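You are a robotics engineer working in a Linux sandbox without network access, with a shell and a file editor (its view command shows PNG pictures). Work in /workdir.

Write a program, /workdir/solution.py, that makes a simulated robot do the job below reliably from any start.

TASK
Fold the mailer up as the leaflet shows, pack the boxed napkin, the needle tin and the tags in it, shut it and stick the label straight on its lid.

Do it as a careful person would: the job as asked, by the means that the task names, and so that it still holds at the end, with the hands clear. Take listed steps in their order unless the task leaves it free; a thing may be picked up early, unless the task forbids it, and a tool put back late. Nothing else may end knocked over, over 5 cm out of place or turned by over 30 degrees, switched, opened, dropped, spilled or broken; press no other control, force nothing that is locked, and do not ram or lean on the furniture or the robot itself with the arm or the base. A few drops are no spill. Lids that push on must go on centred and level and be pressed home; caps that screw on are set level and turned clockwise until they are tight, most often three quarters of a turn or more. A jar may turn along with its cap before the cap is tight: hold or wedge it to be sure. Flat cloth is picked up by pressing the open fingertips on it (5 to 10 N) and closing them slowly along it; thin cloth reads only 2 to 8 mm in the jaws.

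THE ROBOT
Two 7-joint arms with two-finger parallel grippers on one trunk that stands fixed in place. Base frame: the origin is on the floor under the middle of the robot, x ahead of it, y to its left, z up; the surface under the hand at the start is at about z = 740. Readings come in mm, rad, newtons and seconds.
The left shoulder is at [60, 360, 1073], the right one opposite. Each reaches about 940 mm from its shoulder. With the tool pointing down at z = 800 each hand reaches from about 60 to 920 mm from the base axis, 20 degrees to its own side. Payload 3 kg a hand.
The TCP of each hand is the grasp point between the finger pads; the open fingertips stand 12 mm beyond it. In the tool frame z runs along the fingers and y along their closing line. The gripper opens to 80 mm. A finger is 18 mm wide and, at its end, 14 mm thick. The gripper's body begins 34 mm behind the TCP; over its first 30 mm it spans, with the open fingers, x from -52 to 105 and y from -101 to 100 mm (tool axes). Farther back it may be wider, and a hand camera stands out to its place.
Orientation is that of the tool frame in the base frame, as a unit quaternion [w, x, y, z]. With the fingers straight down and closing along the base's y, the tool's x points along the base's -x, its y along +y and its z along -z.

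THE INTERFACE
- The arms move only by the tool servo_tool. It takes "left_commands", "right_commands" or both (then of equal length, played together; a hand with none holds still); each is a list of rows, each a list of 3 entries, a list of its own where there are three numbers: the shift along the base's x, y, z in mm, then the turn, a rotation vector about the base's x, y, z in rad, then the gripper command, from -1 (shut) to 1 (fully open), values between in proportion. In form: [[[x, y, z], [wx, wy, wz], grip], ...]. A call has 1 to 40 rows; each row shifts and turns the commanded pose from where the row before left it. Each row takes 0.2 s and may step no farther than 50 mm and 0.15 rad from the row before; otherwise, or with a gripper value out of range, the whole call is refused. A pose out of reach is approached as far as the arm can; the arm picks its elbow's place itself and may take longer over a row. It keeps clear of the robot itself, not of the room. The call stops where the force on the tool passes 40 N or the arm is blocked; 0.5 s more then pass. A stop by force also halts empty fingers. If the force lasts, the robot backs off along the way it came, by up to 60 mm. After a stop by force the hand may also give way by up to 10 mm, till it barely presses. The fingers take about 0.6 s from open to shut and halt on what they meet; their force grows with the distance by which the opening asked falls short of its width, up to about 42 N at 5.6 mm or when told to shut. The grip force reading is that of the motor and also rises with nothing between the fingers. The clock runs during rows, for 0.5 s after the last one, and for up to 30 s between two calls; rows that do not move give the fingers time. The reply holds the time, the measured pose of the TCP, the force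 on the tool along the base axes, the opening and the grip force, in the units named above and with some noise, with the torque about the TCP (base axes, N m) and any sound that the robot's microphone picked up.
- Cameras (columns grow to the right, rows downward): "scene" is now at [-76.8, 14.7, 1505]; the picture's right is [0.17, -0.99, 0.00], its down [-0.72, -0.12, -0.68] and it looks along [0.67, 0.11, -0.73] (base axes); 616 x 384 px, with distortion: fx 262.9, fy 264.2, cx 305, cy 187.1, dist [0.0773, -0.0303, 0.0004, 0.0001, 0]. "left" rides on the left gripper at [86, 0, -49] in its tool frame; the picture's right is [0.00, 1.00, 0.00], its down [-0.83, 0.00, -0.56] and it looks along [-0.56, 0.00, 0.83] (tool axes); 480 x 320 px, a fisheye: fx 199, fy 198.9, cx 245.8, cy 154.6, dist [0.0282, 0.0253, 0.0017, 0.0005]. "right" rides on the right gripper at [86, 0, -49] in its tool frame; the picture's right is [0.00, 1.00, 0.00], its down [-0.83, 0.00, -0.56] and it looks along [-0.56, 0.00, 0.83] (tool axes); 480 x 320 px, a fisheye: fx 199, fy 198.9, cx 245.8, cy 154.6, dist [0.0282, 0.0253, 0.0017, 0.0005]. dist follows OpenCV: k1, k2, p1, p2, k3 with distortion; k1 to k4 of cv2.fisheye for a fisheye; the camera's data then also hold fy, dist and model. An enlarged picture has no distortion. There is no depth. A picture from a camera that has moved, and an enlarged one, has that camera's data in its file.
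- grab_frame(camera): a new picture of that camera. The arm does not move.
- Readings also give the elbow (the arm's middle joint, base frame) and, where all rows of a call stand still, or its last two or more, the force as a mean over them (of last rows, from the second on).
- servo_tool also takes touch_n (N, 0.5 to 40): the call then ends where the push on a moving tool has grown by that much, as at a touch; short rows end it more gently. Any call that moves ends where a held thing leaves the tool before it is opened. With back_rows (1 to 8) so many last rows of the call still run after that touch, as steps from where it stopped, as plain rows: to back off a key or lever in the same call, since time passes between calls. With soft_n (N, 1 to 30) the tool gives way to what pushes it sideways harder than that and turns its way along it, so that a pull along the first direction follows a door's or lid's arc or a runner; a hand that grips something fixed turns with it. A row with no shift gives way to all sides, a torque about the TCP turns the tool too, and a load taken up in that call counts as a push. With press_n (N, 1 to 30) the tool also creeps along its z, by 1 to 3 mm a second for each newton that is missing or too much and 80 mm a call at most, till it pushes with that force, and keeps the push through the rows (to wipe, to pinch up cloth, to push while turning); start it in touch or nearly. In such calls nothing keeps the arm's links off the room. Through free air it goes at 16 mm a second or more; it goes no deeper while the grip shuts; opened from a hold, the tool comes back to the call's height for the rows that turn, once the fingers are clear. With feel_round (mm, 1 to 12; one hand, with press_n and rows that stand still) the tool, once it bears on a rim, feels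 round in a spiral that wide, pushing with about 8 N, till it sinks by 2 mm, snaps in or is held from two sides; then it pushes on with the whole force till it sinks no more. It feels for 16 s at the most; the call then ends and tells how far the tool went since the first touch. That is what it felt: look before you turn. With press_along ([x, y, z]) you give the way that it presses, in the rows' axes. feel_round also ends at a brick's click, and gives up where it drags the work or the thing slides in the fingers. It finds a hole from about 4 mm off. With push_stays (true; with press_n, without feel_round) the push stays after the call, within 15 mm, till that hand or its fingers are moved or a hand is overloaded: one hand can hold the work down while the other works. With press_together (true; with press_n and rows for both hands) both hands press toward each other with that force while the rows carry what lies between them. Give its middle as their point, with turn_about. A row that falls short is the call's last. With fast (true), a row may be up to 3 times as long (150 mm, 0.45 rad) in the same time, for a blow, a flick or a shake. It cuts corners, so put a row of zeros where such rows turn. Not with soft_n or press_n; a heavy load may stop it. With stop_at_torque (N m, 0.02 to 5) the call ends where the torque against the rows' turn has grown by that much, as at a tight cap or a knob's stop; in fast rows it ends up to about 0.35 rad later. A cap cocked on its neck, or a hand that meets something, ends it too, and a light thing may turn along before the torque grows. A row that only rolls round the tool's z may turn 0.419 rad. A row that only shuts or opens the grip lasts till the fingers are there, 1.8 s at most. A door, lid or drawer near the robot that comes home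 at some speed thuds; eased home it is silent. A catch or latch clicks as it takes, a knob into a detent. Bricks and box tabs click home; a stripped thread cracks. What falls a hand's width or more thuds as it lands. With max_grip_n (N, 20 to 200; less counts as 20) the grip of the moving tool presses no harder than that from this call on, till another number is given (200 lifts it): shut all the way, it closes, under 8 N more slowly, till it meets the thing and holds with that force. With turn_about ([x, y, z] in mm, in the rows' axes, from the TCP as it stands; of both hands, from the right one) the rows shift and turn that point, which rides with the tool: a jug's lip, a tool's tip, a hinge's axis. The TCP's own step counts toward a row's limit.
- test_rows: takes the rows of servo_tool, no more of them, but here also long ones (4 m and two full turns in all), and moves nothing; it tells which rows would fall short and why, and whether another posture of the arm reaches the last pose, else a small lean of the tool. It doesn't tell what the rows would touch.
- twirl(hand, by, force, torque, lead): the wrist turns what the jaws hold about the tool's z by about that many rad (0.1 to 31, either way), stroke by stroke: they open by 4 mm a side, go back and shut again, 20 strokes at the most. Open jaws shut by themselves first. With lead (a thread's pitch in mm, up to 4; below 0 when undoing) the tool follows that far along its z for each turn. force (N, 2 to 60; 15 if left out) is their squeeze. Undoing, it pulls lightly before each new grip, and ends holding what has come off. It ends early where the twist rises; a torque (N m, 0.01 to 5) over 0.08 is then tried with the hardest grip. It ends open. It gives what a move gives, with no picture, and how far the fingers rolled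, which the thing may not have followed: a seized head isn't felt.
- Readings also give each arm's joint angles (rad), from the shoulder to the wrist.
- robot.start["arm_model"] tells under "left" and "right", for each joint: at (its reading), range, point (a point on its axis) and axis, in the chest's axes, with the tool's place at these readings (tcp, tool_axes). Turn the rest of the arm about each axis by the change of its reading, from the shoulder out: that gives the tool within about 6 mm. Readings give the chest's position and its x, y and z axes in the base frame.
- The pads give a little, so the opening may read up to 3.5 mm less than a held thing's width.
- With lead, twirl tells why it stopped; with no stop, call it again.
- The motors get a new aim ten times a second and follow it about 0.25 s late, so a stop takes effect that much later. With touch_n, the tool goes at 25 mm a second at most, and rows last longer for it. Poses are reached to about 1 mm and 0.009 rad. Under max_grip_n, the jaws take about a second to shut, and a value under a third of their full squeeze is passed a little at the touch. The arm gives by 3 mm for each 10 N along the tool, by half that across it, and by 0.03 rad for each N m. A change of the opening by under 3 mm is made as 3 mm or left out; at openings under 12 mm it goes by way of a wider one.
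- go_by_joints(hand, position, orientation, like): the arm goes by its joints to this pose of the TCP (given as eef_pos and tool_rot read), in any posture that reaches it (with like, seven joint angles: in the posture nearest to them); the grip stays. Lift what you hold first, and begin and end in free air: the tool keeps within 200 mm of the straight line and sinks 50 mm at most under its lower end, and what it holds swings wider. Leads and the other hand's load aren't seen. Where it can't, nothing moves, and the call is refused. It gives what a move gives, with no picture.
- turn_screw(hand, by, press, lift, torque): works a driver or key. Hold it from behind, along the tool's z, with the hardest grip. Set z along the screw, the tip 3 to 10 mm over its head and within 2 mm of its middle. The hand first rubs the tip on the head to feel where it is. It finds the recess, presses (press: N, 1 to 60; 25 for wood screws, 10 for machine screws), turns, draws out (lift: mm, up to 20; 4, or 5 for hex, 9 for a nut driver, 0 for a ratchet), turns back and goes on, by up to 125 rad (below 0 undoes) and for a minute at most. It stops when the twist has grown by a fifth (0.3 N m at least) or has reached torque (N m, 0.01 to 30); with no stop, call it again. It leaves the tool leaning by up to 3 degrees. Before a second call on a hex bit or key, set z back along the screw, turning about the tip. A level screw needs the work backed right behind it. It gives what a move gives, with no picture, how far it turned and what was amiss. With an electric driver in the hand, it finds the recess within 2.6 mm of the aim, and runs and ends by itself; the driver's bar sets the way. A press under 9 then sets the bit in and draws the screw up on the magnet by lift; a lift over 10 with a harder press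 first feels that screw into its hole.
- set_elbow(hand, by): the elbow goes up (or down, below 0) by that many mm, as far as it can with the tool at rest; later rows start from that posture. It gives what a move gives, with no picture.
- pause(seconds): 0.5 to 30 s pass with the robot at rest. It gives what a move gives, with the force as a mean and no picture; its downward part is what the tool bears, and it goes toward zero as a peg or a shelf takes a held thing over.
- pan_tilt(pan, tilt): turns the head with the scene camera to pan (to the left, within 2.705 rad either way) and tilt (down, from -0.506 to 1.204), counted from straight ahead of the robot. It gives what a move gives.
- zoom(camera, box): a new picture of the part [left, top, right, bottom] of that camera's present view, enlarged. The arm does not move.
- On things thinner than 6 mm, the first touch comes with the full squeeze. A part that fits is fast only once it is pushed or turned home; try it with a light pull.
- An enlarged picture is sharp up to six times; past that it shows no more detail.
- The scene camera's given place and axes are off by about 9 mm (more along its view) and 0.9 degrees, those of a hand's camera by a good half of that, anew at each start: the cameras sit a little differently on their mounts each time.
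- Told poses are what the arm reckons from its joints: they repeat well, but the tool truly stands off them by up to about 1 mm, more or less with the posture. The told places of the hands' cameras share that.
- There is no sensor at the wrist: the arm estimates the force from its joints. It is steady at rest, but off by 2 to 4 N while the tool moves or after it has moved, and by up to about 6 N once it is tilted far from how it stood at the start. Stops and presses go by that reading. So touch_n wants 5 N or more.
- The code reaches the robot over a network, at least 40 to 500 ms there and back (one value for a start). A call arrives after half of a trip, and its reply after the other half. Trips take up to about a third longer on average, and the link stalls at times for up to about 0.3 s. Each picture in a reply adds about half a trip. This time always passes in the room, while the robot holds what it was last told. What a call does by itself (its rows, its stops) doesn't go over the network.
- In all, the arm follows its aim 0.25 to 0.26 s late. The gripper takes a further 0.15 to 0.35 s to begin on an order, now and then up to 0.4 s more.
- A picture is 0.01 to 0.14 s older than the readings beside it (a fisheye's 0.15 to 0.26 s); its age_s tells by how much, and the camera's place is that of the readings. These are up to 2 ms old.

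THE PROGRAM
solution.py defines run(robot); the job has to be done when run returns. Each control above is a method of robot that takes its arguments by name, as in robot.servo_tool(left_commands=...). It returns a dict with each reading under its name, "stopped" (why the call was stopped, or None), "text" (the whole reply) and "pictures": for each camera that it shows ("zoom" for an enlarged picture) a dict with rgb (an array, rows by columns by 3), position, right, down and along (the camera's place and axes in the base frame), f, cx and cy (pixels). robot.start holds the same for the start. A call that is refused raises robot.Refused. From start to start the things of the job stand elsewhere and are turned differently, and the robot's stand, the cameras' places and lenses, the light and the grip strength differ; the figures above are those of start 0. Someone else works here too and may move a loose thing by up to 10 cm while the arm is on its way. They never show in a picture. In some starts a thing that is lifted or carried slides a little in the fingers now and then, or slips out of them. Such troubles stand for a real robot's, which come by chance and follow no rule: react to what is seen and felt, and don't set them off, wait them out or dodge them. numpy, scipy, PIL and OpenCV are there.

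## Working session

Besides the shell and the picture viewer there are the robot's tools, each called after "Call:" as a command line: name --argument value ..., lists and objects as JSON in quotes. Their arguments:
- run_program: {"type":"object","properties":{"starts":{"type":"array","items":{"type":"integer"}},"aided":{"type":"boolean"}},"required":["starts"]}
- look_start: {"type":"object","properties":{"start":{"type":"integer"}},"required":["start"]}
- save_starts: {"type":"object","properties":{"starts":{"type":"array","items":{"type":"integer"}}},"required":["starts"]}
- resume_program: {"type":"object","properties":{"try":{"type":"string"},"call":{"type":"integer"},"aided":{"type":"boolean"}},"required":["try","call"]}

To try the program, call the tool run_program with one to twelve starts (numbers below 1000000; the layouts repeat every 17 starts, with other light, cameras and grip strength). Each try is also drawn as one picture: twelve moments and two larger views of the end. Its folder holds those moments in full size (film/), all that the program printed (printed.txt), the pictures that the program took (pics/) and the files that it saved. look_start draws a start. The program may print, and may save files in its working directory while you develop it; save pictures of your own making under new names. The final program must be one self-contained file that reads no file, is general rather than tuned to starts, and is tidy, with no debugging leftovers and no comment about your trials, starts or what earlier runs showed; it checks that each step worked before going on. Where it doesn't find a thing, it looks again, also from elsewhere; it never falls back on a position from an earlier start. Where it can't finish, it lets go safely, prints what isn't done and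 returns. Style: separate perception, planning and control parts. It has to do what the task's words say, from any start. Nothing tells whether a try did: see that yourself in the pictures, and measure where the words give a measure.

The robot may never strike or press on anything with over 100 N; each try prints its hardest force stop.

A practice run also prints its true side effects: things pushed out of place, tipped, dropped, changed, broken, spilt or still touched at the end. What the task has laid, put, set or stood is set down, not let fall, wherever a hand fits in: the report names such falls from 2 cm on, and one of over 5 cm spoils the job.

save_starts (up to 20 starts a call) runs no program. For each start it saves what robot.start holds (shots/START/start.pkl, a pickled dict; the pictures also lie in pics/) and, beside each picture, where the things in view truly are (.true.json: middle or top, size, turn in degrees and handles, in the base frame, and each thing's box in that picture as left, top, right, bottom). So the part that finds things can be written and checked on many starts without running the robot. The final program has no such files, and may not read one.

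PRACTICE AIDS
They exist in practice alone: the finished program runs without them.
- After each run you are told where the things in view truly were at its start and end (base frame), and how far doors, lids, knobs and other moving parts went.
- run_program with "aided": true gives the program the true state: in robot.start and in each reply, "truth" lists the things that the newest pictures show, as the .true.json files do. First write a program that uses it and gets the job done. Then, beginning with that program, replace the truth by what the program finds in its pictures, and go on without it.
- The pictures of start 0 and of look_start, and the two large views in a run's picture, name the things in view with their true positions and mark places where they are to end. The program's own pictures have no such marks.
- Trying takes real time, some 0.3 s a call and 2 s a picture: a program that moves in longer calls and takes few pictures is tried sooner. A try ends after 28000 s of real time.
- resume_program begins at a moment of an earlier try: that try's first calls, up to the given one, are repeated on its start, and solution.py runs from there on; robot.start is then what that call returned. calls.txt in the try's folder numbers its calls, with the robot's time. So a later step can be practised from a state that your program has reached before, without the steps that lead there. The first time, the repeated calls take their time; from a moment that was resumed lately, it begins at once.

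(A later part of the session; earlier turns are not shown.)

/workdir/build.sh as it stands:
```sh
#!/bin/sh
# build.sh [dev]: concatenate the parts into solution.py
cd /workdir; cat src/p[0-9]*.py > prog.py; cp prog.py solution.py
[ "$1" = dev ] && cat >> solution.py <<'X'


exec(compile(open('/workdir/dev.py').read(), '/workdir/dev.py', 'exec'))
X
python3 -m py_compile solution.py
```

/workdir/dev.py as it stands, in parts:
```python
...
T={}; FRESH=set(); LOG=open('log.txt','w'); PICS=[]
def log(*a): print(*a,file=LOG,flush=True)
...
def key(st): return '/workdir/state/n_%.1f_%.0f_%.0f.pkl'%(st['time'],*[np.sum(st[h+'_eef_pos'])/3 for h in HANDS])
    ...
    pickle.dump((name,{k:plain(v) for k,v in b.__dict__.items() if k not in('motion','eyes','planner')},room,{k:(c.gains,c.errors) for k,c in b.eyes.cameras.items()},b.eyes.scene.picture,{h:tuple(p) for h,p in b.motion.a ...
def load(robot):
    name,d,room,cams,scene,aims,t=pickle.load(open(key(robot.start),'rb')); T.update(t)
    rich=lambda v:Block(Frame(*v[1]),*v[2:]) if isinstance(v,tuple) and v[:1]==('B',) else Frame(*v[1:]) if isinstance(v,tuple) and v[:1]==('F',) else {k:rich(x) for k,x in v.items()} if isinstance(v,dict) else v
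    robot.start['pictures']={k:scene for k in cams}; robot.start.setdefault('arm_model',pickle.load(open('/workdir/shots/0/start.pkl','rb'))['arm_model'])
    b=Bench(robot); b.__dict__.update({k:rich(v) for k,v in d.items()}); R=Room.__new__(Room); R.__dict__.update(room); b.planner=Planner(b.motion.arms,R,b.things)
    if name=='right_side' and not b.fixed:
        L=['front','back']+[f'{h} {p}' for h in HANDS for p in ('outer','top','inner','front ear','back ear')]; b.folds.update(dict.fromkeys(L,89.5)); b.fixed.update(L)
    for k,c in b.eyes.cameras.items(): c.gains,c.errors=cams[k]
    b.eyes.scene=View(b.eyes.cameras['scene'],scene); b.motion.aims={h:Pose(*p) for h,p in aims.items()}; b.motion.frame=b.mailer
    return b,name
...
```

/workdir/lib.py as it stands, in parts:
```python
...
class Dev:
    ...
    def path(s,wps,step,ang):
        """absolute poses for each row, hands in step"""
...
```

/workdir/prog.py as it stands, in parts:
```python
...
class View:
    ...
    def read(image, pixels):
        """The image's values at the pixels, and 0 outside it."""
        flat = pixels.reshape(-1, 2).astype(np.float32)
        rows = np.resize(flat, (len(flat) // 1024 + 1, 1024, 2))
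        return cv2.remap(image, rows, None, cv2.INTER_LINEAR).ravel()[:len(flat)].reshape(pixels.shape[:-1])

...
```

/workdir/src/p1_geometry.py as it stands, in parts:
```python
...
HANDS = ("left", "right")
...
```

```bash
cd /workdir && cat src/p5_planner.py src/p6_control.py
```

```text
# =============================================================================
# Planning: where to work, and how to take things
# =============================================================================

class Planner:
    """Weighs poses by the arms' reach and by the room that the hands and the card have."""

    def __init__(self, arms, room, things):
        self.arms, self.room, self.things = arms, room, things

    def crowding(self, points, margin, blocks=None):
        """0 for a set of points that has the margin all round, and 1 where it touches."""
        gap = self.room.clearance(points).min(-1)
        for block in self.things.values() if blocks is None else blocks:
            gap = np.minimum(gap, block.distance(points).min(-1))
        return (np.maximum(margin - gap, 0) / margin) ** 2

    def hand_cost(self, hand, pose, frames, margin=20.0, blocks=None):
        """What speaks against a pose, in each row of frames."""
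        points = to_base_all(frames, np.vstack([pose.position, pose.position + pose.axes.T, hand_points(pose)]))
        axes = np.swapaxes(points[:, 1:4] - points[:, :1], 1, 2)
        return self.arms[hand].strain(points[:, 0], axes) + self.crowding(points[:, 4:], margin, blocks)

    def card_cost(self, frames, folds):
        """What speaks against the mailer lying in each row of frames."""
        rim = Mailer(folds).rim()
        middle = to_base_all(frames, [rim.mean(0)])[:, 0, 0]
        return self.crowding(to_base_all(frames, rim[::4]), 15.0) + (np.maximum(self.room.edge + 75 - middle, 0) / 25) ** 2

    def task_cost(self, task, frames, folds):
        cost = self.card_cost(frames, folds)
        cost += (np.maximum(self.room.edge + 22 - to_base_all(frames, task.borne)[..., 0].min(1), 0) / 20) ** 2
        return cost + sum(self.hand_cost(hand, pose, frames) for hand, pose in task.poses)

    def placement(self, task, folds, now):
        """Where the mailer is to lie for the task: now, if that is about as good as any place."""
        def cost(frames):
            off = np.column_stack([frames[:, :2] - task.nominal[:2], wrap(frames[:, 2] - task.nominal.yaw)])
            way = sum(self.card_cost(np.array([now.toward(Frame(*frame), share) for frame in frames]), folds)
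                      for share in (0.4, 0.7))
            return ((off / (70, 70, 14)) ** 2).sum(1) + 6 * self.task_cost(task, frames, folds) + way

        frames = task.nominal + grid(np.arange(-75, 126, 25), np.arange(-100, 126, 25), np.arange(-24, 25, 8))
        frames = frames[cost(frames).argmin()] + grid((-16, -8, 0, 8, 16), (-16, -8, 0, 8, 16), (-5, -2.5, 0, 2.5, 5))
        costs = cost(frames)
        return now if cost(np.array([now]))[0] < costs.min() + 0.7 else Frame(*frames[costs.argmin()])

    def cage(self, now, goal):
        """A pose for each hand, in opposite notches of the flat blank, that can take it to the goal."""
        way = np.array([now.toward(goal, share) for share in np.linspace(0, 1, 5)])
        options = []
        for diagonal in (-1, 1):
            chosen, total = {}, 0.0
            for hand, side in SIDES.items():
                away = unit(now.to_local(self.arms[hand].shoulder)[:2])
                poses = [(in_corner(side, side * diagonal, tool(spin, *(lean * away))), lean)
                         for spin in (0, 90, 180, 270) for lean in (0, 12, 24)]
                costs = [self.hand_cost(hand, pose, way).max() + lean / 25 + 0.1 * self._twist(hand, pose, way)
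                         for pose, lean in poses]
                chosen[hand], total = poses[np.argmin(costs)][0], total + min(costs)
            options.append((total, diagonal, chosen))
        return min(options)[2]

    def _twist(self, hand, pose, way):
        """How far the wrist is rolled from the middle of its range on a way; a jump over its stop counts heavily."""
        arm = self.arms[hand]
        rolls = np.array([arm.posture(Frame(*frame).place(pose))[6] for frame in way])
        return np.abs(rolls - arm.limits[6].mean()).max() + 100 * (np.ptp(rolls) > np.pi)

    def carrier(self, now, goal, handles):
        """The one of the handles (hand, pose) by which the mailer can best be slid to the goal."""
        way = np.array([now.toward(goal, share) for share in np.linspace(0, 1, 4)])
        return min(handles, key=lambda handle: self.hand_cost(*handle, way).max() + 0.05 * self._twist(*handle, way))

    def posture(self, hand, poses):
        """Joint angles for the first pose from which all can be reached in a row, and the least room on that way."""
        arm, best = self.arms[hand], (None, -1.0)
        for elbow, twist, roll in itertools.product((0, -0.7, 0.7), (0, -1.6, 1.6), (-2.3, -0.8, 0.7)):
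            way = [arm.posture(poses[0]) * (1, 1, 0, 1, 0, 1, 0) + (-elbow, 0, elbow, 0, twist, 0, roll)]
            for pose in poses:
                if way[-1] is not None:
                    way.append(arm.solve(pose, way[-1]))
            if way[-1] is not None:
                joints = np.concatenate([arm.forward(angles)[1][3:] for angles in way[1:]])
                room = min(*map(arm.room, way[1:]), (self.room.clearance(joints).min() - 70) / 150)
                best = max(best, (way[1], room), key=lambda option: option[1])
        return best

    def label_grip(self):
        """The slant at which the right hand can best take the label."""
        label = self.things["label"].frame

        def merit(grip):
            poses = [label.place(pose) for pose in grip.taking()]
            crowding = self.crowding(hand_points(poses[1])[None], 30.0, [])[0]
            return min(self.posture("right", poses)[1], 0.4) - crowding - abs(grip.slant) / 300 - 0.1 * (grip.slant > 15)

        return max(map(LabelGrip, (0, -15, 15, -30, 30, -45, 45, -55)), key=merit)


class Picker:
    """Plans how the right hand gets an item into the box."""

    def __init__(self, planner, name, box):
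        self.planner, self.box, self.item = planner, box, planner.things[name]
        self.blocks = [block for other, block in planner.things.items() if other not in (name, "board")] + [open_box(box)]
        self.grips = grips(self.item, (0, -10, 10, -20, 20))

    def _hand_cost(self, pose, frames):
        return 4 * self.planner.hand_cost("right", pose, frames, 14.0, self.blocks)

    def _grip_costs(self, frames):
        return np.array([self._hand_cost(grip.around(), frames) + abs(grip.offset) / 200 + 0.2 * (grip.span > self.item.width)
                         for grip in self.grips])

    def _way_costs(self, ways):
        """What speaks against sliding the item through each series of frames, and taking it up at its end."""
        rim = rim_samples(self.item._replace(frame=BASE).corners()[[0, 2, 6, 4], :2], 10.0)[0]
        swept = to_base_all(ways.reshape(-1, 3), np.column_stack([rim, np.ones(len(rim))])).reshape(len(ways), -1, 3)
        blocks = [block for block in self.blocks if block.bottom < self.item.top] + [self.planner.things["board"]] * (self.item.bottom < 1)
        board = self.planner.things["board"]
        tipped = (board.distance(to_base_all(ways[:, -1], [(0, 0, 0)]))[:, 0] > -5.9) & (board.distance(swept[:, -len(rim):]).min(1) < 0)
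        return (self._grip_costs(ways[:, -1]).min(0) + 0.3 * tipped + np.linalg.norm(ways[:, -1, :2] - self.item.frame[:2], axis=1) / 400
                + 4 * self.planner.crowding(swept, 6.0, blocks) + 5 * (ways[:, -1, 0] < self.planner.room.edge + 60))

    @staticmethod
    def _ways(start, shifts):
        return np.array([[start.moved(*(share * shift[:2])) for share in (0.1, 0.4, 0.7, 1)] for shift in shifts])

    def grip(self):
        """The best upright grip where the item lies, and what speaks against it."""
        costs = self._grip_costs([self.item.frame])[:, 0]
        return self.grips[costs.argmin()], costs.min()

    def _pushes(self):
        for heading, distance in itertools.product((0, 90, 180, 270), (25, 50, 70, 85, 110)):
            way = self._ways(self.item.frame, [rz(heading) @ (distance, 0, 0)])
            cost = self._way_costs(way)[0]
            for spin, along, across in itertools.product((0, 180), (0, -15), (0, -12, 12, -24, 24)):
                poses = pushing(self.item, heading, distance, spin, along, across)
                yield Shift(cost + max(self._hand_cost(pose, [self.item.frame])[0] for pose in poses)
                            + (abs(along) + abs(across)) / 100, *poses, False, Frame(*way[0, -1]))

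    def _drags(self):
        """A leaning hand reaches farther, and one that is set askew keeps clear of more; the item turns to fit it."""
        frame = self.item.frame
        shifts = [rz(heading) @ (distance, 0, 0) for heading in range(0, 360, 15) for distance in (40, 70, 100, 135, 170, 210)]
        for offset, skew in itertools.product((-48, 48), (-20, 0, 20)) if self.item.length > 80 else [(0, 0)]:
            start = frame.moved(offset, 0, skew).moved(-offset, 0)
            ways = self._ways(start, shifts)
            way_costs = self._way_costs(ways) + abs(skew) / 60 + 0.3
            for grip in grips(self.item, [offset], (0, -15, 15, -30, 30, -40, 40)):
                pose = grip.around(30 if skew else 20)
                floor = 5.0 * (hand_points(pose)[FINGER_POINTS:, 2].min() < self.item.top)
                moving = self._hand_cost(grip.around(0), ways.reshape(-1, 3)).reshape(len(ways), -1).max(1)
                costs = way_costs + abs(grip.lean) / 100 + floor + np.maximum(self._hand_cost(pose, [start]), moving)
                goal = Frame(*ways[costs.argmin(), -1])
                yield Shift(costs.min(), frame.local(start.place(pose)), frame.local(goal.place(pose)), True, goal)

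    def shift(self):
        """The push or drag that best frees the item."""
        return min(itertools.chain(self._pushes(), self._drags()), key=lambda shift: shift.cost)

    def turned(self, grip):
        """Is it easier on the wrist to turn the item round on its way into the box?"""
        arm = self.planner.arms["right"]
        roll = arm.posture(self.item.frame.place(grip.around()))[6]
        poses = [self.box.place(grip.in_box(0, turned)) for turned in (False, True)]
        return bool(np.argmin([abs(arm.posture(pose)[6] - roll) + 5 * arm.strain(*pose[:2]) for pose in poses]))


# =============================================================================
# Control: moving the hands
# =============================================================================


class Motion:
    """Moves the hands through poses given in a work frame."""

    def __init__(self, robot):
        self.robot, self.state, self.frame = robot, robot.start, BASE
        self.arms = {hand: Arm(robot.start, hand) for hand in HANDS}
        self.aims = {hand: self.measured(hand).opened(min(80.0, self.width(hand))) for hand in HANDS}
        self.clicks = 0

    def call(self, control, **arguments):
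        try:
            reply = getattr(self.robot, control)(**arguments)
        except self.robot.Refused as refusal:
            raise Trouble(f"{control} was refused: {refusal}") from None
        if "left_eef_pos" in reply:
            self.state = reply
        self.clicks += len(re.findall(r"heard:.*click", reply["text"]))
        return reply

    def measured(self, hand):
        w, x, y, z = self.state[hand + "_tool_rot"]
        return Pose(np.array(self.state[hand + "_eef_pos"], float), Rotation.from_quat([x, y, z, w]).as_matrix())

    def width(self, hand):
        return self.state[hand + "_grip_width"]

    def force(self, hand):
        return np.array(self.state[hand + "_ft_force"]) @ self.frame.axes

    def aim(self, hand):
        return self.frame.local(self.aims[hand])

    def where(self, hand, part=TIP):
        pose = self.frame.local(self.measured(hand))
        return pose.position + pose.axes @ part

    def pause(self, seconds):
        self.call("pause", seconds=seconds)

    def _restart(self, hands=HANDS):
        for hand in hands:
            self.aims[hand] = self.measured(hand).opened(self.aims[hand].width)

    def _rows(self, goals, step, turn_step):
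        """A pose for each row and hand, with the hands passing their goals in step."""
        rows = {hand: [self.aims[hand]] for hand in goals}
        for index in range(max(map(len, goals.values()))):
            legs = {}
            for hand, poses in goals.items():
                start, end = rows[hand][-1], poses[min(index, len(poses) - 1)]
                legs[hand] = (start, end.position - start.position,
                              Rotation.from_matrix(end.axes @ start.axes.T).as_rotvec(),
                              0.0 if end.width is None else end.width - start.width)
            count = 1 + int(max(max(np.linalg.norm(shift) / step, np.linalg.norm(twist) / turn_step)
                                for _, shift, twist, _ in legs.values()) - 1e-6)
            for hand, (start, shift, twist, opening) in legs.items():
                rows[hand] += [Pose(start.position + share * shift, turn(np.degrees(twist), share) @ start.axes,
                                    start.width + share * opening) for share in np.arange(1, count + 1) / count]
        return {hand: poses[1:] for hand, poses in rows.items()}

    def _play(self, rows, **options):
        commands = {}
        for hand, poses in rows.items():
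            commands[hand + "_commands"] = [
                [(end.position - start.position).tolist(),
                 Rotation.from_matrix(end.axes @ start.axes.T).as_rotvec().tolist(),
                 float(np.clip(end.width / 40 - 1, -1, 1))] for start, end in zip([self.aims[hand]] + poses, poses)]
        reply = self.call("servo_tool", **commands, **options)
        self.aims.update({hand: poses[-1] for hand, poses in rows.items()})
        if reply["stopped"]:
            self._restart()
        return reply

    def go(self, moves, step=40.0, turn_step=0.14, retries=2):
        """Move each hand through its pose or poses, at up to step mm a row. A brief jolt is passed slowly."""
        rows = self._rows({hand: [self.frame.place(pose) for pose in (poses if isinstance(poses, list) else [poses])]
                           for hand, poses in moves.items()}, step, turn_step)
        done = 0
        while done < min(map(len, rows.values())):
            before = dict(self.aims)
            reply = self._play({hand: poses[done:done + 40] for hand, poses in rows.items()})
            if "out of reach" in reply["text"]:
                self._restart(moves)
                raise Trouble("a pose was out of reach")
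            if not reply["stopped"]:
                done += 40
                continue
            row = re.search(r"stopped in row (\d+)", reply["text"])
            done += max(0, int(row[1]) - 2) if row else 0
            before.update({hand: poses[done] for hand, poses in rows.items()})
            for hand in rows:
                self.aims[hand] = self.aims[hand].opened(before[hand].width)
            if not (retries and row) or "blocked" in reply["stopped"] or not self._creep(before, moves):
                raise Trouble(f"a move was stopped: {reply['stopped']}")
            retries -= 1
        if any(np.linalg.norm(self.measured(hand).position - self.aims[hand].position) > 16 for hand in moves):
            raise Trouble("a hand was held back")

    def _creep(self, poses, moving):
        """After a stop, ease the hands back to their poses, a holding hand first."""
        for hand in sorted(HANDS, key=lambda hand: hand in moving):
            if np.linalg.norm(poses[hand].position - self.aims[hand].position) < 25:
                if self._play({hand: self._rows({hand: [poses[hand]]}, 1.2, 0.14)[hand][:40]})["stopped"]:
                    return False
        return True

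    def grip(self, hand, width):
        """Open or shut the fingers where they are, and wait for them."""
        self.go({hand: [self.aim(hand).opened(width)] * 4})

    def rise(self, hands, height, step=25.0):
        """Lift the hands straight up until no part of them is lower than the height."""
        lifts = {hand: height - hand_points(self.aim(hand))[:, 2].min() for hand in hands}
        moves = {hand: [self.aim(hand).raised(min(lift, 15)), self.aim(hand).raised(lift)]
                 for hand, lift in lifts.items() if lift > 2}
        if moves:
            self.go(moves, step=step)

    def swing(self, hand, pose, posture=None):
        """Go to a pose in free air by the joints."""
        goal = self.frame.place(pose)
        x, y, z, w = Rotation.from_matrix(goal.axes).as_quat()
        like = self.arms[hand].posture(goal) if posture is None else posture
        reply = self.call("go_by_joints", hand=hand, position=goal.position.tolist(), orientation=[w, x, y, z],
                          like=like.tolist())
        self.aims[hand] = goal.opened(self.aims[hand].width)
        if reply["stopped"]:
            self._restart()
            raise Trouble(f"a swing was stopped: {reply['stopped']}")
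```

```bash
cd /workdir && cat src/p7_job.py
```

```text
# =============================================================================
# Control: the job
# =============================================================================

TRAVEL_HEIGHT = 175.0
PARKED = {"left": touching((420, 560, 280), tool(-90)), "right": touching((440, -330, 280), tool(-90))}
FOLD_SPREAD, FOUND = 7.0, 0.3


class Eyes:
    """Takes the pictures."""

    def __init__(self, motion):
        self.motion = motion
        pictures = motion.robot.start["pictures"]
        self.cameras = {name: Camera(pictures[name]) for name in ("scene", *HANDS)}
        self.scene = View(self.cameras["scene"], pictures["scene"])

    def views(self, *names):
        self.motion.pause(0.5)
        views = [View(self.cameras[name], self.motion.call("grab_frame", camera=name)["pictures"][name]) for name in names]
        if "scene" in names:
            self.scene = views[names.index("scene")]
        return views

    def enlarged(self, point, radius):
        """A new picture of the scene round a point."""
        rows, columns = self.scene.shape
        half = radius * self.scene.scale(point) * np.array([1.3, 0.85])
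        middle = self.scene.project(point)
        box = np.clip([middle - half, middle + half], 0, (columns, rows)).ravel()
        picture = self.motion.call("zoom", camera="scene", box=[int(v) for v in box])["pictures"]["zoom"]
        return View(self.cameras["scene"], picture, self.scene)


class Bench:
    """What is known of the table, and the ways of looking and moving that all the steps share."""

    def __init__(self, robot):
        self.motion = Motion(robot)
        self.eyes = Eyes(self.motion)
        self.mailer, self.folds, self.seen_folds = None, {}, {}
        self.things, self.planner, self.fixed = {}, None, set()

    # --- travelling ---

    def hover(self, poses, frame=None):
        """Bring hands over their poses and a hand with none out of the way."""
        motion = self.motion
        motion.frame = frame or self.mailer
        motion.rise(HANDS, TRAVEL_HEIGHT)
        over = {hand: pose.raised(max(0, TRAVEL_HEIGHT - hand_points(pose)[:, 2].min())) for hand, pose in poses.items()}
        apart = {hand: motion.frame.axes.T @ (0, -80 * side, 0) for hand, side in SIDES.items()}
        ends = {hand: motion.frame.local(BASE.place(pose)) for hand, pose in PARKED.items()}
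        ends.update({hand: pose.shifted(*apart[hand] * (len(over) - 1)) for hand, pose in over.items()})
        if np.linalg.norm(motion.aim("left").position - motion.aim("right").position) < 330:
            motion.go({hand: motion.aim(hand).shifted(*apart[hand]) for hand in HANDS})
        for hand in sorted(HANDS, key=lambda hand: -np.linalg.norm(ends[hand].position - motion.aim(OTHER[hand]).position)):
            if np.abs(ends[hand].position - motion.aim(hand).position).max() > 1 or not np.allclose(
                    ends[hand].axes, motion.aim(hand).axes, atol=0.01):
                motion.swing(hand, ends[hand])
        if over:
            motion.go(over)

    def approach(self, poses, gap):
        """Bring hands to a gap above their poses on the mailer, looking twice on the way."""
        for _ in range(3):
            self.hover(poses)
            if self.see(*poses) > 25:
                continue
            self.motion.go({hand: pose.raised(gap + 25) for hand, pose in poses.items()}, step=25)
            if self.see(*poses) < 10:
                self.motion.go({hand: pose.raised(gap) for hand, pose in poses.items()}, step=12)
                return
        raise Trouble("the mailer does not stay where it was seen")

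    # --- looking ---

    def survey(self):
        """Find the blank, calibrate the cameras on it and map the table."""
        self.hover({}, BASE)
        scene, = self.eyes.views("scene")
        blank, board = find_blank(scene), find_board(scene)
        if blank is None or board is None:
            raise Trouble("the blank or the order board is not in sight")
        middle = blank.to_base((0, 50, 0))
        views = [self.eyes.enlarged(middle, 300)]
        stations = [("left", spin, middle[:2] + shift, height) for spin, shift, height in (
            (-170, (-20, 120), 250), (-90, (-90, 0), 200), (-10, (-40, -70), 230))]
        stations += [("right", spin, np.minimum(middle[:2] + shift, (600, 150)), height) for spin, shift, height in (
            (0, (-30, -180), 240), (-90, (-110, -110), 200))]
        stations.append(("right", -150, np.minimum(board.frame.origin[:2] + (0, 110), (640, 50)), 260))
        for hand, spin, place, height in stations:
            self.hover({hand: touching((*place, height), tool(spin), 80)}, BASE)
            views += self.eyes.views(hand)
        rough = fit_mailer(views[1:4], blank, {}, reaches=(60, 40, 25))
        seen = fit_mailer(views, rough.frame, {}, calibrate=self.eyes.cameras.values(), reaches=(55, 25, 14, 8, 5, 3, 3))
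        board = find_board(scene)
        if seen.support < 500 or seen.misfit > 0.05 or board is None:
            raise Trouble("the views of the blank do not agree")
        self.mailer = seen.frame
        self.planner = Planner(self.motion.arms, Room(scene, [scene, *views], seen.frame, board), self.things)
        label = Block(board.frame.moved(0, 50), LABEL_WIDTH, LABEL_LENGTH, FEEDER_TOP, FEEDER_TOP)
        self.things.update({"board": board, "label": label, "feeder": feeder_under(label)})
        close = [self.eyes.enlarged(board.frame.origin, 230), views[-1]]
        for name, size in ITEMS.items():
            anywhere = Block(board.frame.moved(0, -80), *size, BOARD_TOP, BOARD_TOP + ITEM_HEIGHT)
            self.things[name] = find_block(close, name, anywhere, span=150, turns=90)[0]

    def _loose(self):
        return {name: FOLD_SPREAD for name, angle in self.folds.items() if angle and name not in self.fixed}

    def see(self, *hands):
        """Look at the mailer, with more cameras and a wider search if need be. Gives how far off it was."""
        views = self.eyes.views(*hands)
        seen = fit_mailer(views, self.mailer, self.folds, self._loose())
        if not seen.trusted:
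            views = views + [self.eyes.enlarged(self.mailer.to_base((0, 40, 30)), 330)]
            seen = fit_mailer(views, self.mailer, self.folds, self._loose())
        if not seen.trusted:
            near = np.arange(-120, 121, 8)
            start = search_mailer(views, self.folds, self.mailer + grid(near, near, np.arange(-30, 31, 5)))
            seen = fit_mailer(views, start, self.folds, self._loose())
        if not seen.trusted:
            raise Trouble("the mailer does not look as it should")
        offset = seen.frame.offset(self.mailer)
        self.mailer = self.motion.frame = seen.frame
        self.seen_folds = seen.folds
        return offset

    def look_out(self, point, spin=-90.0, height=250.0):
        """The right hand's view of a spot from above."""
        shoulder = self.motion.arms["right"].shoulder[:2]
        way = point[:2] - (rz(spin) @ (0, 60, 0))[:2] - shoulder
        place = shoulder + unit(way) * np.clip(np.linalg.norm(way), 380, 690)
        self.hover({"right": touching((place[0], max(place[1], -430), height), tool(spin), 80)}, BASE)
        return self.eyes.views("right")

    def search(self, name):
        """Find an item again, from more than one side if need be."""
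        last = self.things[name]
        for spin, span in ((-90, 130), (-150, 130), (-30, 320)):
            views = self.look_out(last.frame.origin, spin)
            block = resting(find_block(views, name, last, span, turns=90)[0], self.things["board"])
            block, score = find_block(views, name, block)
            if score > FOUND:
                self.things[name] = block
                return
        raise Trouble(f"the {name} cannot be found")

    def still_there(self, name):
        """Look at an item with the right hand, and note its exact place if it has not moved."""
        block, score = find_block(self.eyes.views("right"), name, self.things[name])
        if score > FOUND:
            self.things[name], self.motion.frame = block, block.frame
        return score > FOUND

    def shows(self, views, **folds):
        """Do the views fit these folds better than the ones known so far?"""
        changed = {name.replace("_", " "): angle for name, angle in folds.items()}
        return agreement(views, self.mailer, {**self.folds, **changed}) > agreement(views, self.mailer, self.folds)

    # --- touching and sliding ---

    def touch_table(self, poses):
        """Ease fingertips from above onto the table. Gives each hand's height at which they just clear it."""
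        motion = self.motion
        motion.go({hand: pose.raised(3) for hand, pose in poses.items()}, step=4)
        motion.go({hand: pose.raised(-2.2) for hand, pose in poses.items()}, step=1.5)

        def heights():
            return {hand: (motion.frame.local(motion.measured(hand)).position - pose.position)[2] for hand, pose in poses.items()}

        floors = {hand: np.clip(height, -0.8, 2.5) for hand, height in heights().items()}
        motion.go({hand: [pose.raised(floors[hand] + 1.5), pose.raised(floors[hand] + 1)] for hand, pose in poses.items()}, step=1.5)
        return {hand: 2 * floors[hand] + 1.7 - height for hand, height in heights().items()}

    def bear_down(self, hand, pose, force=20.0):
        """Press from just above a pose. The arm pushes away from its shoulder as it does, so aim toward that."""
        motion = self.motion
        down = np.array([0, 0, -1.0]) + 0.33 * unit(motion.frame.to_local(motion.arms[hand].shoulder) * (1, 1, 0))
        motion.go({hand: pose.raised(3)}, step=4)
        idle = motion.force(hand)[2]
        motion.go({hand: [pose, pose.shifted(*6 * down)]}, step=1.5)
        more = np.clip((force - (motion.force(hand)[2] - idle)) / 2.6, 0, 7)
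        if more > 1:
            motion.go({hand: pose.shifted(*(6 + more) * down)}, step=1.5)

    def pinch(self, hand):
        self.motion.grip(hand, 0)
        if self.motion.width(hand) < 0.8:
            raise Trouble("the fingers missed the card")

    def let_go(self, hand, width=40.0):
        self.motion.grip(hand, width)
        self.motion.go({hand: self.motion.aim(hand).drawn_back(45)}, step=20)

    def slide(self, hands, goal, step=15.0):
        """Move the mailer with the hands that have it."""
        motion, start = self.motion, self.mailer
        motion.go({hand: [start.local(start.toward(goal, share).place(motion.aim(hand))) for share in np.linspace(0, 1, 8)[1:]]
                   for hand in hands}, step=step, turn_step=0.06)
        self.mailer = motion.frame = goal

    def take_hold(self, hand, pose):
        self.approach({hand: pose}, 45)
        self.motion.go({hand: pose}, step=15)
        self.pinch(hand)

    def bring(self, task):
        """Slide the mailer to where the task is best done."""
        goal = self.planner.placement(task, self.folds, self.mailer)
        if goal is self.mailer:
            return
        if handles(self.folds):
            hand, pose = self.planner.carrier(self.mailer, goal, handles(self.folds))
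            self.take_hold(hand, pose)
            self.slide([hand], goal)
            self.let_go(hand, pose.width)
        else:
            poses = self.planner.cage(self.mailer, goal)
            self.approach(poses, 10)
            heights = self.touch_table(poses)
            self.motion.go({hand: pose.raised(heights[hand] + 0.4) for hand, pose in poses.items()}, step=1)
            self.slide(HANDS, goal, step=8)
            self.motion.rise(HANDS, 20, step=8)
            self.see(*HANDS)
            if self.mailer.offset(goal) > 25:
                raise Trouble("the blank did not follow the hands")


class Folding:
    """Folds the blank into an open box."""

    WORK = Frame(500, 210, -90)

    def __init__(self, bench):
        self.bench, self.motion, self.folds = bench, bench.motion, bench.folds

    def _lift(self, crease):
        """Raise a flat flap by friction on its edge, in two strokes, and get the fingers behind it."""
        motion, hand, flap = self.motion, crease.hand, crease.flap
        for force in crease.push + np.array([0, 3, 6]):
            height = self.bench.touch_table({hand: flap.at_edge(0, -8, 0)})[hand]
            motion.go({hand: flap.at_edge(0, -3.5, height)}, step=1.5)
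            motion.go({hand: flap.at_edge(0, 4, height)}, step=1)
            push = 4 + np.clip((force - motion.force(hand) @ flap.outward) / 2.4, -1, 6)
            for top in (28, 50):
                motion.go({hand: flap.at_edge(0, push, height)}, step=1)
                motion.go({hand: [flap.at_edge(angle, push * min(1, 1.3 - angle / 60), height)
                                  for angle in np.linspace(0, top, top // 4)[1:]]}, step=8)
                motion.go({hand: [flap.off_edge(angle) for angle in np.linspace(top, 6, 4)]}, step=15)
                if top < 50:
                    motion.go({hand: [flap.at_edge(0, -8, height), flap.at_edge(0, -3.5, height)]}, step=2)
            motion.go({hand: crease.sweep()}, step=8)
            if self.bench.shows(self.bench.eyes.views(hand), **{crease.panel: 75}):
                return
            motion.go({hand: [flap.off_edge(angle) for angle in (75, 55, 35, 15)] + [flap.at_edge(0, -9, 10)]}, step=12)
        raise Trouble(f"the {crease.panel} would not lift")

    def _fold_over(self, crease):
        self._lift(crease)
        self.motion.go({crease.hand: crease.over()}, step=8)
        self.folds[crease.panel] = crease.rest

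    def _begin(self, crease, task):
        self.bench.bring(task)
        self.bench.approach(crease.ready(), 10)
        self.bench.bear_down(OTHER[crease.hand], crease.hold)
        self._fold_over(crease)

    def _single(self, panel, task, seconds):
        crease = CREASES[panel]
        self._begin(crease, task)
        self.motion.pause(seconds)
        self.motion.go({crease.hand: crease.release()}, step=10)

    def left_inner_wall(self):
        self._single("left inner", crease_task(self.WORK, "left inner", "right inner"), 5)

    def right_inner_wall(self):
        self._single("right inner", crease_task(self.WORK, "left inner", "right inner"), 5)

    def wings(self):
        motion, right, left = self.motion, CREASES["right wing"], CREASES["left wing"]
        self._begin(right, crease_task(self.WORK, "right wing", "left wing"))
        motion.go({"right": right.pressed(5, 8)}, step=2)
        self.folds["right wing"] = 175
        motion.go({"left": [motion.aim("left").raised(15), left.flap.at_edge(0, -8, 60), left.flap.at_edge(0, -9, 12)]})
        self.bench.see("left")
        self._fold_over(left)
        motion.pause(12)
        motion.go({"left": left.release(), "right": right.release()}, step=10)
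        self.folds["right wing"] = right.rest

    def tuck_flap(self):
        self._single("tuck", crease_task(Frame(490, 210, -35), "tuck"), 8)

    def front_and_back(self):
        """The right hand pins the folded front wall while the left one folds back wall and lid into a Z."""
        motion, front = self.motion, CREASES["front"]
        self._begin(front, back_task())
        motion.go({"right": front.pressed(4, 6).shifted(y=-4)}, step=2)
        self.folds["front"] = 154
        motion.rise(["left"], 120)
        motion.swing("left", on_wing(0, 0, -72, 125))
        motion.go({"left": on_wing(0, 0, -72, 85, 50)})
        self.bench.see("left")
        motion.go({"left": on_wing(0, 0, -72, 32, 50)}, step=20)
        motion.go({"left": on_wing(0, 0, -74, 22, 50)}, step=1)
        self.bench.pinch("left")
        motion.go({"left": wing_path((0, 0), (22, 0), (35, -45), (65, -72))}, step=4, turn_step=0.05)
        motion.go({"left": wing_path((65, -72), (34, -42))}, step=6)
        motion.go({"right": front.release()}, step=6)
        motion.go({"right": [FRONT_STOP.pose(-14, 12, 30), FRONT_STOP.pose(-2.5, 12, 30)]}, step=3)
        motion.go({"left": wing_path((34, -42), (95, -98), (130, -122), (162, -146))}, step=4, turn_step=0.05)
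        motion.pause(12)
        motion.go({"left": wing_path((162, -146), (130, -122), (100, -92))}, step=6, turn_step=0.05)
        self.bench.let_go("left")
        motion.go({"right": FRONT_STOP.pose(-20, 12, 30)})
        self.folds.update({"front": 92, "back": 82, "lid": -88, "left wing": 90})
        self.folds.update({f"{hand} {end} ear": angle for hand in HANDS for end, angle in (("front", -28), ("back", -21))})

    def _ears(self, hand):
        bench, motion, holder = self.bench, self.motion, OTHER[hand]
        goal = bench.planner.placement(ears_task(hand), self.folds, bench.mailer)
        bench.take_hold(holder, on_inner_wall(holder, width=50))
        bench.slide([holder], goal)
        motion.go({holder: [on_inner_wall(holder, lean) for lean in (6, 12)]}, step=3, turn_step=0.07)
        for ear in (Ear(hand, "back"), Ear(hand, "front")):
            if self.folds[ear.panel] > 45:
                continue
            motion.rise([hand], 150)
            motion.swing(hand, ear.ready().raised(120))
            motion.go({hand: ear.ready().raised(100)})
            bench.see(hand)
            motion.go({hand: ear.ready()}, step=20)
            motion.go({hand: ear.close_in()}, step=5)
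            motion.go({hand: ear.quarter()}, turn_step=0.1)
            motion.go({hand: ear.over()}, step=4)
            motion.pause(6)
            motion.go({hand: ear.release()}, step=10)
            self.folds.update({ear.panel: 92, ear.wall: ear.wall_rest})
        motion.rise([hand], 150)
        motion.go({holder: on_inner_wall(holder)}, step=3, turn_step=0.07)
        bench.let_go(holder)

    def right_ears(self):
        self._ears("right")

    def left_ears(self):
        self._ears("left")

    def _erect_back(self, hand):
        """Draw the back wall upright by a wing, so that its ear lies under the wall top."""
        motion, back, lid = self.motion, self.bench.seen_folds["back"], self.bench.seen_folds["lid"]
        grip = on_wing(back, lid, SIDES[hand] * 73, 36, 50, spin=0)
        motion.go({hand: [grip.raised(75), grip]}, step=20)
        self.bench.pinch(hand)
        pinched = motion.aim(hand)
        motion.go({hand: pinched.shifted(y=-20, z=2)}, step=2)
        motion.pause(2)
        motion.go({hand: pinched.shifted(y=-15, z=2)}, step=2)
        motion.grip(hand, 40)
        motion.go({hand: motion.aim(hand).raised(70)}, step=15)
        self.folds["back"] = 85

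    def _press_tab(self, hand, side):
        motion, clicks = self.motion, self.motion.clicks
        motion.go({hand: [side.palm(65, 2), side.palm(65, -9)]}, step=1, turn_step=0.02)
        for height in (62, 59, 56, 53, 51):
            if motion.clicks > clicks and height < 59 or motion.force(hand)[2] > 30:
                break
            motion.go({hand: side.palm(height, -9)}, step=1)
        motion.go({hand: side.palm(70, -5)}, step=2)
        motion.go({hand: [side.palm(height, -7) for height in (66, 59)]}, step=1.5)
        motion.go({hand: side.palm(70, -5)}, step=2)
        return motion.clicks > clicks

    def _side(self, hand):
        bench, motion, side, holder = self.bench, self.motion, Side(hand), OTHER[hand]
        bench.bring(side_task(hand))
        bench.approach({hand: side.lift(0, 0, 50).raised(60), holder: side.front_hold(80, 50).drawn_back(60)}, 0)
        motion.go({holder: side.front_hold(80, 50)}, step=20)
        motion.go({holder: [side.front_hold(angle, width) for angle, width in ((83, 30), (86, 20), (88, 10), (91, 0))]}, step=2)
        bench.pinch(holder)
        motion.go({holder: side.front_hold().raised(-3)}, step=2)
        self.folds["front"] = 90
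        if self.folds["back"] < 85:
            self._erect_back(hand)
        motion.go({hand: [side.lift(0, 0, 50).raised(110), side.lift(0, 0, 50)]}, step=20)
        bench.pinch(hand)
        motion.go({hand: side.raising()}, step=5, turn_step=0.07)
        motion.pause(8)
        motion.go({hand: [side.lift(72, -15), side.lift(54, 0)]}, step=5, turn_step=0.06)
        motion.go({hand: [side.lift(54, 0, width) for width in (20, 40, 40, 40)] + [side.lift(54, 0, 40, 85)]}, step=15)
        motion.go({hand: side.behind()}, step=20)
        motion.go({hand: side.rolling()}, step=6)
        motion.go({hand: side.straddling()}, step=4)
        motion.go({hand: side.squeezing()})
        clicked = self._press_tab(hand, side)
        motion.go({hand: [side.palm(72, 0, 26)] * 3 + [side.palm(150, 0, 26).shifted(x=3 * side.side)]}, step=15)
        bench.let_go(holder)
        if not clicked:
            raise Trouble(f"the {hand} tab did not click home")
        locked = ["front", "back", *(f"{hand} {part}" for part in ("outer", "top", "inner", "front ear", "back ear"))]
        self.folds.update(dict.fromkeys(locked, 89.5))
        bench.fixed.update(locked)

    def left_side(self):
        self._side("left")

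    def right_side(self):
        self._side("right")
```

```bash
cd /workdir && cat src/p8_rest.py src/p9_run.py; ls state | tail -20; ls runs | tail
```

```text
class Packing:
    """Stacks the items in the open box."""

    def __init__(self, bench):
        self.bench, self.motion = bench, bench.motion

    def place_box(self):
        bench = self.bench
        label, score = find_block(bench.look_out(bench.things["label"].frame.origin), "label", bench.things["label"], 20)
        if score < FOUND:
            raise Trouble("the label is not on its feeder")
        bench.things.update({"label": label, "feeder": feeder_under(label)})
        bench.things["board"] = bench.things["board"]._replace(frame=label.frame.moved(0, -50))
        bench.bring(box_task(bench.planner.label_grip()))

    def _descend(self, name, pose):
        """Bring the right hand down to a pose at an item, unless that has moved."""
        bench, motion = self.bench, self.motion
        bench.hover({"right": pose}, bench.things[name].frame)
        if bench.still_there(name):
            motion.go({"right": pose.raised(28)}, step=25)
            if bench.still_there(name):
                motion.go({"right": [pose.raised(24), pose]}, step=8)
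                return True
        return False

    def _shift(self, name, shift):
        bench, motion = self.bench, self.motion
        if not self._descend(name, shift.start):
            return
        if shift.gripped:
            item = resting(bench.things[name]._replace(frame=shift.goal), bench.things["board"])
            sink = bench.things[name].bottom - item.bottom
            motion.grip("right", 0)
            motion.go({"right": [pose.opened(0).raised(4 + max(-sink, 0)) for pose in (shift.start, shift.end)]}, step=12)
            motion.go({"right": shift.end.opened(0).raised(1 - sink)}, step=3)
            motion.grip("right", motion.width("right") + 14)
        else:
            motion.go({"right": shift.end}, step=6)
            motion.go({"right": shift.end.shifted(*6 * unit(shift.start.position - shift.end.position))})
        bench.things[name] = bench.things[name]._replace(frame=shift.goal)

    def _check_hold(self, name, grip):
        if abs(self.motion.width("right") - grip.span) > 6:
            raise Trouble(f"the {name} is not in the fingers")

    def _take(self, name):
        """Grip an item, after moving it to a better spot if need be. Gives the grip and its pose in the box."""
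        bench = self.bench
        for _ in range(7):
            bench.search(name)
            picker = Picker(bench.planner, name, bench.mailer)
            grip, cost = picker.grip()
            shift = picker.shift() if cost > 0.8 else None
            if shift and shift.cost < cost:
                self._shift(name, shift)
            elif self._descend(name, grip.around()):
                self.motion.grip("right", 0)
                self._check_hold(name, grip)
                return grip, grip.in_box(list(ITEMS).index(name), picker.turned(grip))
        raise Trouble(f"the {name} cannot be got at")

    def _stow(self, name):
        bench, motion = self.bench, self.motion
        grip, pose = self._take(name)
        bench.approach({"right": pose}, 80 - hand_points(pose)[:, 2].min())
        motion.go({"right": pose.raised(10)}, step=10)
        motion.go({"right": pose}, step=3)
        self._check_hold(name, grip)
        motion.grip("right", grip.span + (4.5 if grip.item.length > 80 else 8))
        if grip.item.length > 80:
            motion.grip("right", grip.span - 12)
        motion.rise(["right"], 110)
        del bench.things[name]

    def napkin(self):
        self._stow("boxed napkin")

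    def needle_tin(self):
        self._stow("needle tin")

    def tags(self):
        self._stow("tags")


class Finishing:
    """Shuts the box and labels it."""

    def __init__(self, bench):
        self.bench, self.motion = bench, bench.motion

    def lid(self):
        bench, motion = self.bench, self.motion
        bench.bring(box_task(bench.planner.label_grip()))
        start = round_lid(16, 150, -1)
        bench.approach({"left": start, "right": WALL_HOLD}, 10)
        bench.bear_down("right", WALL_HOLD)
        motion.go({"left": [start, round_lid(18, 125, -1), round_lid(23, 106, -1)]}, step=4)
        motion.go({"left": [round_lid(angle, np.interp(angle, (23, 90, 140), (106, 104, 103)), np.interp(angle, (75, 125), (-1, 1)))
                            for angle in np.linspace(23, 160, 22)[1:]]}, step=9)
        motion.go({"left": [round_lid(angle, 105, 1) for angle in (150, 135, 120, 105)] + [round_lid(105, 150, 1)]}, step=12)
        motion.go({"left": [round_lid(angle, radius, 1, lean) for angle, radius, lean in (
            (112, 150, 0), (116, 120, 0), (122, 100, 0), (128, 90, 0), (140, 90, 0), (150, 90, 0), (160, 90, -5),
            (170, 90, -10), (177, 91, -10), (178, 106, -6))]}, step=3)
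        motion.go({"left": [on_lid(112), on_lid(72)]}, step=3)
        motion.go({"left": on_lid(63)}, step=1)
        motion.pause(3)
        motion.go({"left": on_lid(83)}, step=2)
        motion.rise(["left"], 110, step=10)
        bench.folds.update({"lid": 90, "tuck": 90, "left wing": 90, "right wing": 90})
        bench.fixed.update(("tuck", "left wing", "right wing"))
        bench.hover({"left": touching((-190, 0, 130), tool(-90))})
        bench.see("left")

    def _swing(self, poses):
        posture, room = self.bench.planner.posture("right", [self.motion.frame.place(pose) for pose in poses])
        if posture is None:
            raise Trouble("the arm cannot hold the label that way")
        self.motion.swing("right", poses[0], posture)

    def take_label(self):
        bench, motion = self.bench, self.motion
        grip = bench.planner.label_grip()
        label = bench.things["label"]
        bench.hover({"right": touching((0, 0, 170), tool(-90 - label.frame.yaw), 36)}, label.frame)
        if not bench.still_there("label"):
            raise Trouble("the label is not on its feeder")
        motion.rise(["right"], 220)
        self._swing(grip.taking())
        motion.go({"right": grip.taking()[:2]}, step=20)
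        motion.go({"right": grip.taking()[2]}, step=5)
        motion.go({"right": [grip.at_feeder(-30, 6, width) for width in (30, 24, 18, 12, 6, 0, 0, 0, 0)]})
        motion.go({"right": grip.at_feeder(-26, 25)}, step=3)
        motion.go({"right": [grip.at_feeder(-20, 50), grip.at_feeder(-20, 70)]}, step=5)
        motion.go({"right": grip.taking()[3]}, step=15)
        bench.eyes.views("right")

    def lay_label(self):
        bench, motion = self.bench, self.motion
        grip = bench.planner.label_grip()
        motion.frame = bench.mailer
        self._swing(grip.laying())
        motion.go({"right": grip.at_lid(-20, 70)}, step=15)
        waiting = grip.pin(20).drawn_back(100)
        motion.swing("left", waiting)
        bench.see("left", "right")
        motion.go({"right": grip.at_lid(-20, 60), "left": waiting})
        for y, z in ((-19.5, 50), (-19.5, 40), (-21, 30), (-23.5, 21)):
            motion.go({"right": grip.at_lid(y, z)}, step=3)
        bench.eyes.views("left", "right")
        motion.go({"left": grip.pin(8)}, step=15)
        motion.go({"left": grip.pin(-4)}, step=1.5)
        motion.go({"right": [grip.at_lid(-23.5, 21, width) for width in (6, 12, 12, 12)]})
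        motion.go({"right": grip.at_lid(-56, 21, 12)}, step=2)
        motion.go({"left": [grip.pin(10), waiting]}, step=10)
        motion.go({"right": grip.at_lid(-80, 110, 12)}, step=10)
        bench.eyes.views("left", "right")

    def press_label(self):
        bench, motion = self.bench, self.motion
        bench.approach({"left": on_label(0, 28, 0)}, 8)
        for y in (30, 15, 0, -15, -30):
            motion.go({"left": [on_label(x, y, z) for x in (-12, 12) for z in (4, 1, -5, -5, 4)]}, step=2)
        motion.rise(["left"], 150)
        bench.eyes.views("left")
        bench.hover({})


def steps(bench):
    folding, packing, finishing = Folding(bench), Packing(bench), Finishing(bench)
    return [bench.survey, folding.left_inner_wall, folding.right_inner_wall, folding.wings, folding.tuck_flap,
            folding.front_and_back, folding.right_ears, folding.left_ears, folding.left_side, folding.right_side,
            packing.place_box, packing.napkin, packing.needle_tin, packing.tags,
            finishing.lid, finishing.take_label, finishing.lay_label, finishing.press_label]


def run(robot):
    for step in steps(Bench(robot)):
        step()
928_647_416.pkl
958_647_525.pkl
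978_647_434.pkl
97_534_464.pkl
log.jsonl
n_1025.8_671_520.pkl
n_1060.9_671_520.pkl
n_1093.9_671_520.pkl
n_128.8_564_469.pkl
n_214.1_488_428.pkl
n_337.4_590_529.pkl
n_42.8_670_525.pkl
n_424.5_603_542.pkl
n_540.8_549_437.pkl
n_631.7_539_521.pkl
n_716.5_568_457.pkl
n_830.5_563_481.pkl
n_929.1_532_500.pkl
n_960.3_540_381.pkl
rooms.pkl
078_start13
079_start13
080_start11
080_start14
080_start8
081_start15
082_start15
083_start15
084_start15
085_start15
```

```bash
cd /workdir && python3 - <<'E'
import re
s=open('dev.py').read()
s=s.replace("""def load(robot):
    name,d,room,cams,scene,aims,t=pickle.load(open(key(robot.start),'rb')); T.update(t)""","""def nearest(st):
    import glob
    me=np.array([st['time'],*[np.sum(st[h+'_eef_pos'])/3 for h in HANDS]])
    def d(f): return np.abs((np.array([float(v) for v in os.path.basename(f)[2:-4].split('_')[:3]])-me)*(0.15,1,1)).sum()
    f=min(glob.glob('/workdir/state/n_*.pkl'),key=d); log('state',f,d(f)); return f
def load(robot):
    name,d,room,cams,scene,aims,t=pickle.load(open(nearest(robot.start),'rb')); T.update(t)""")
open('dev.py','w').write(s)
E
./build.sh dev
```

```text
(no output)
```

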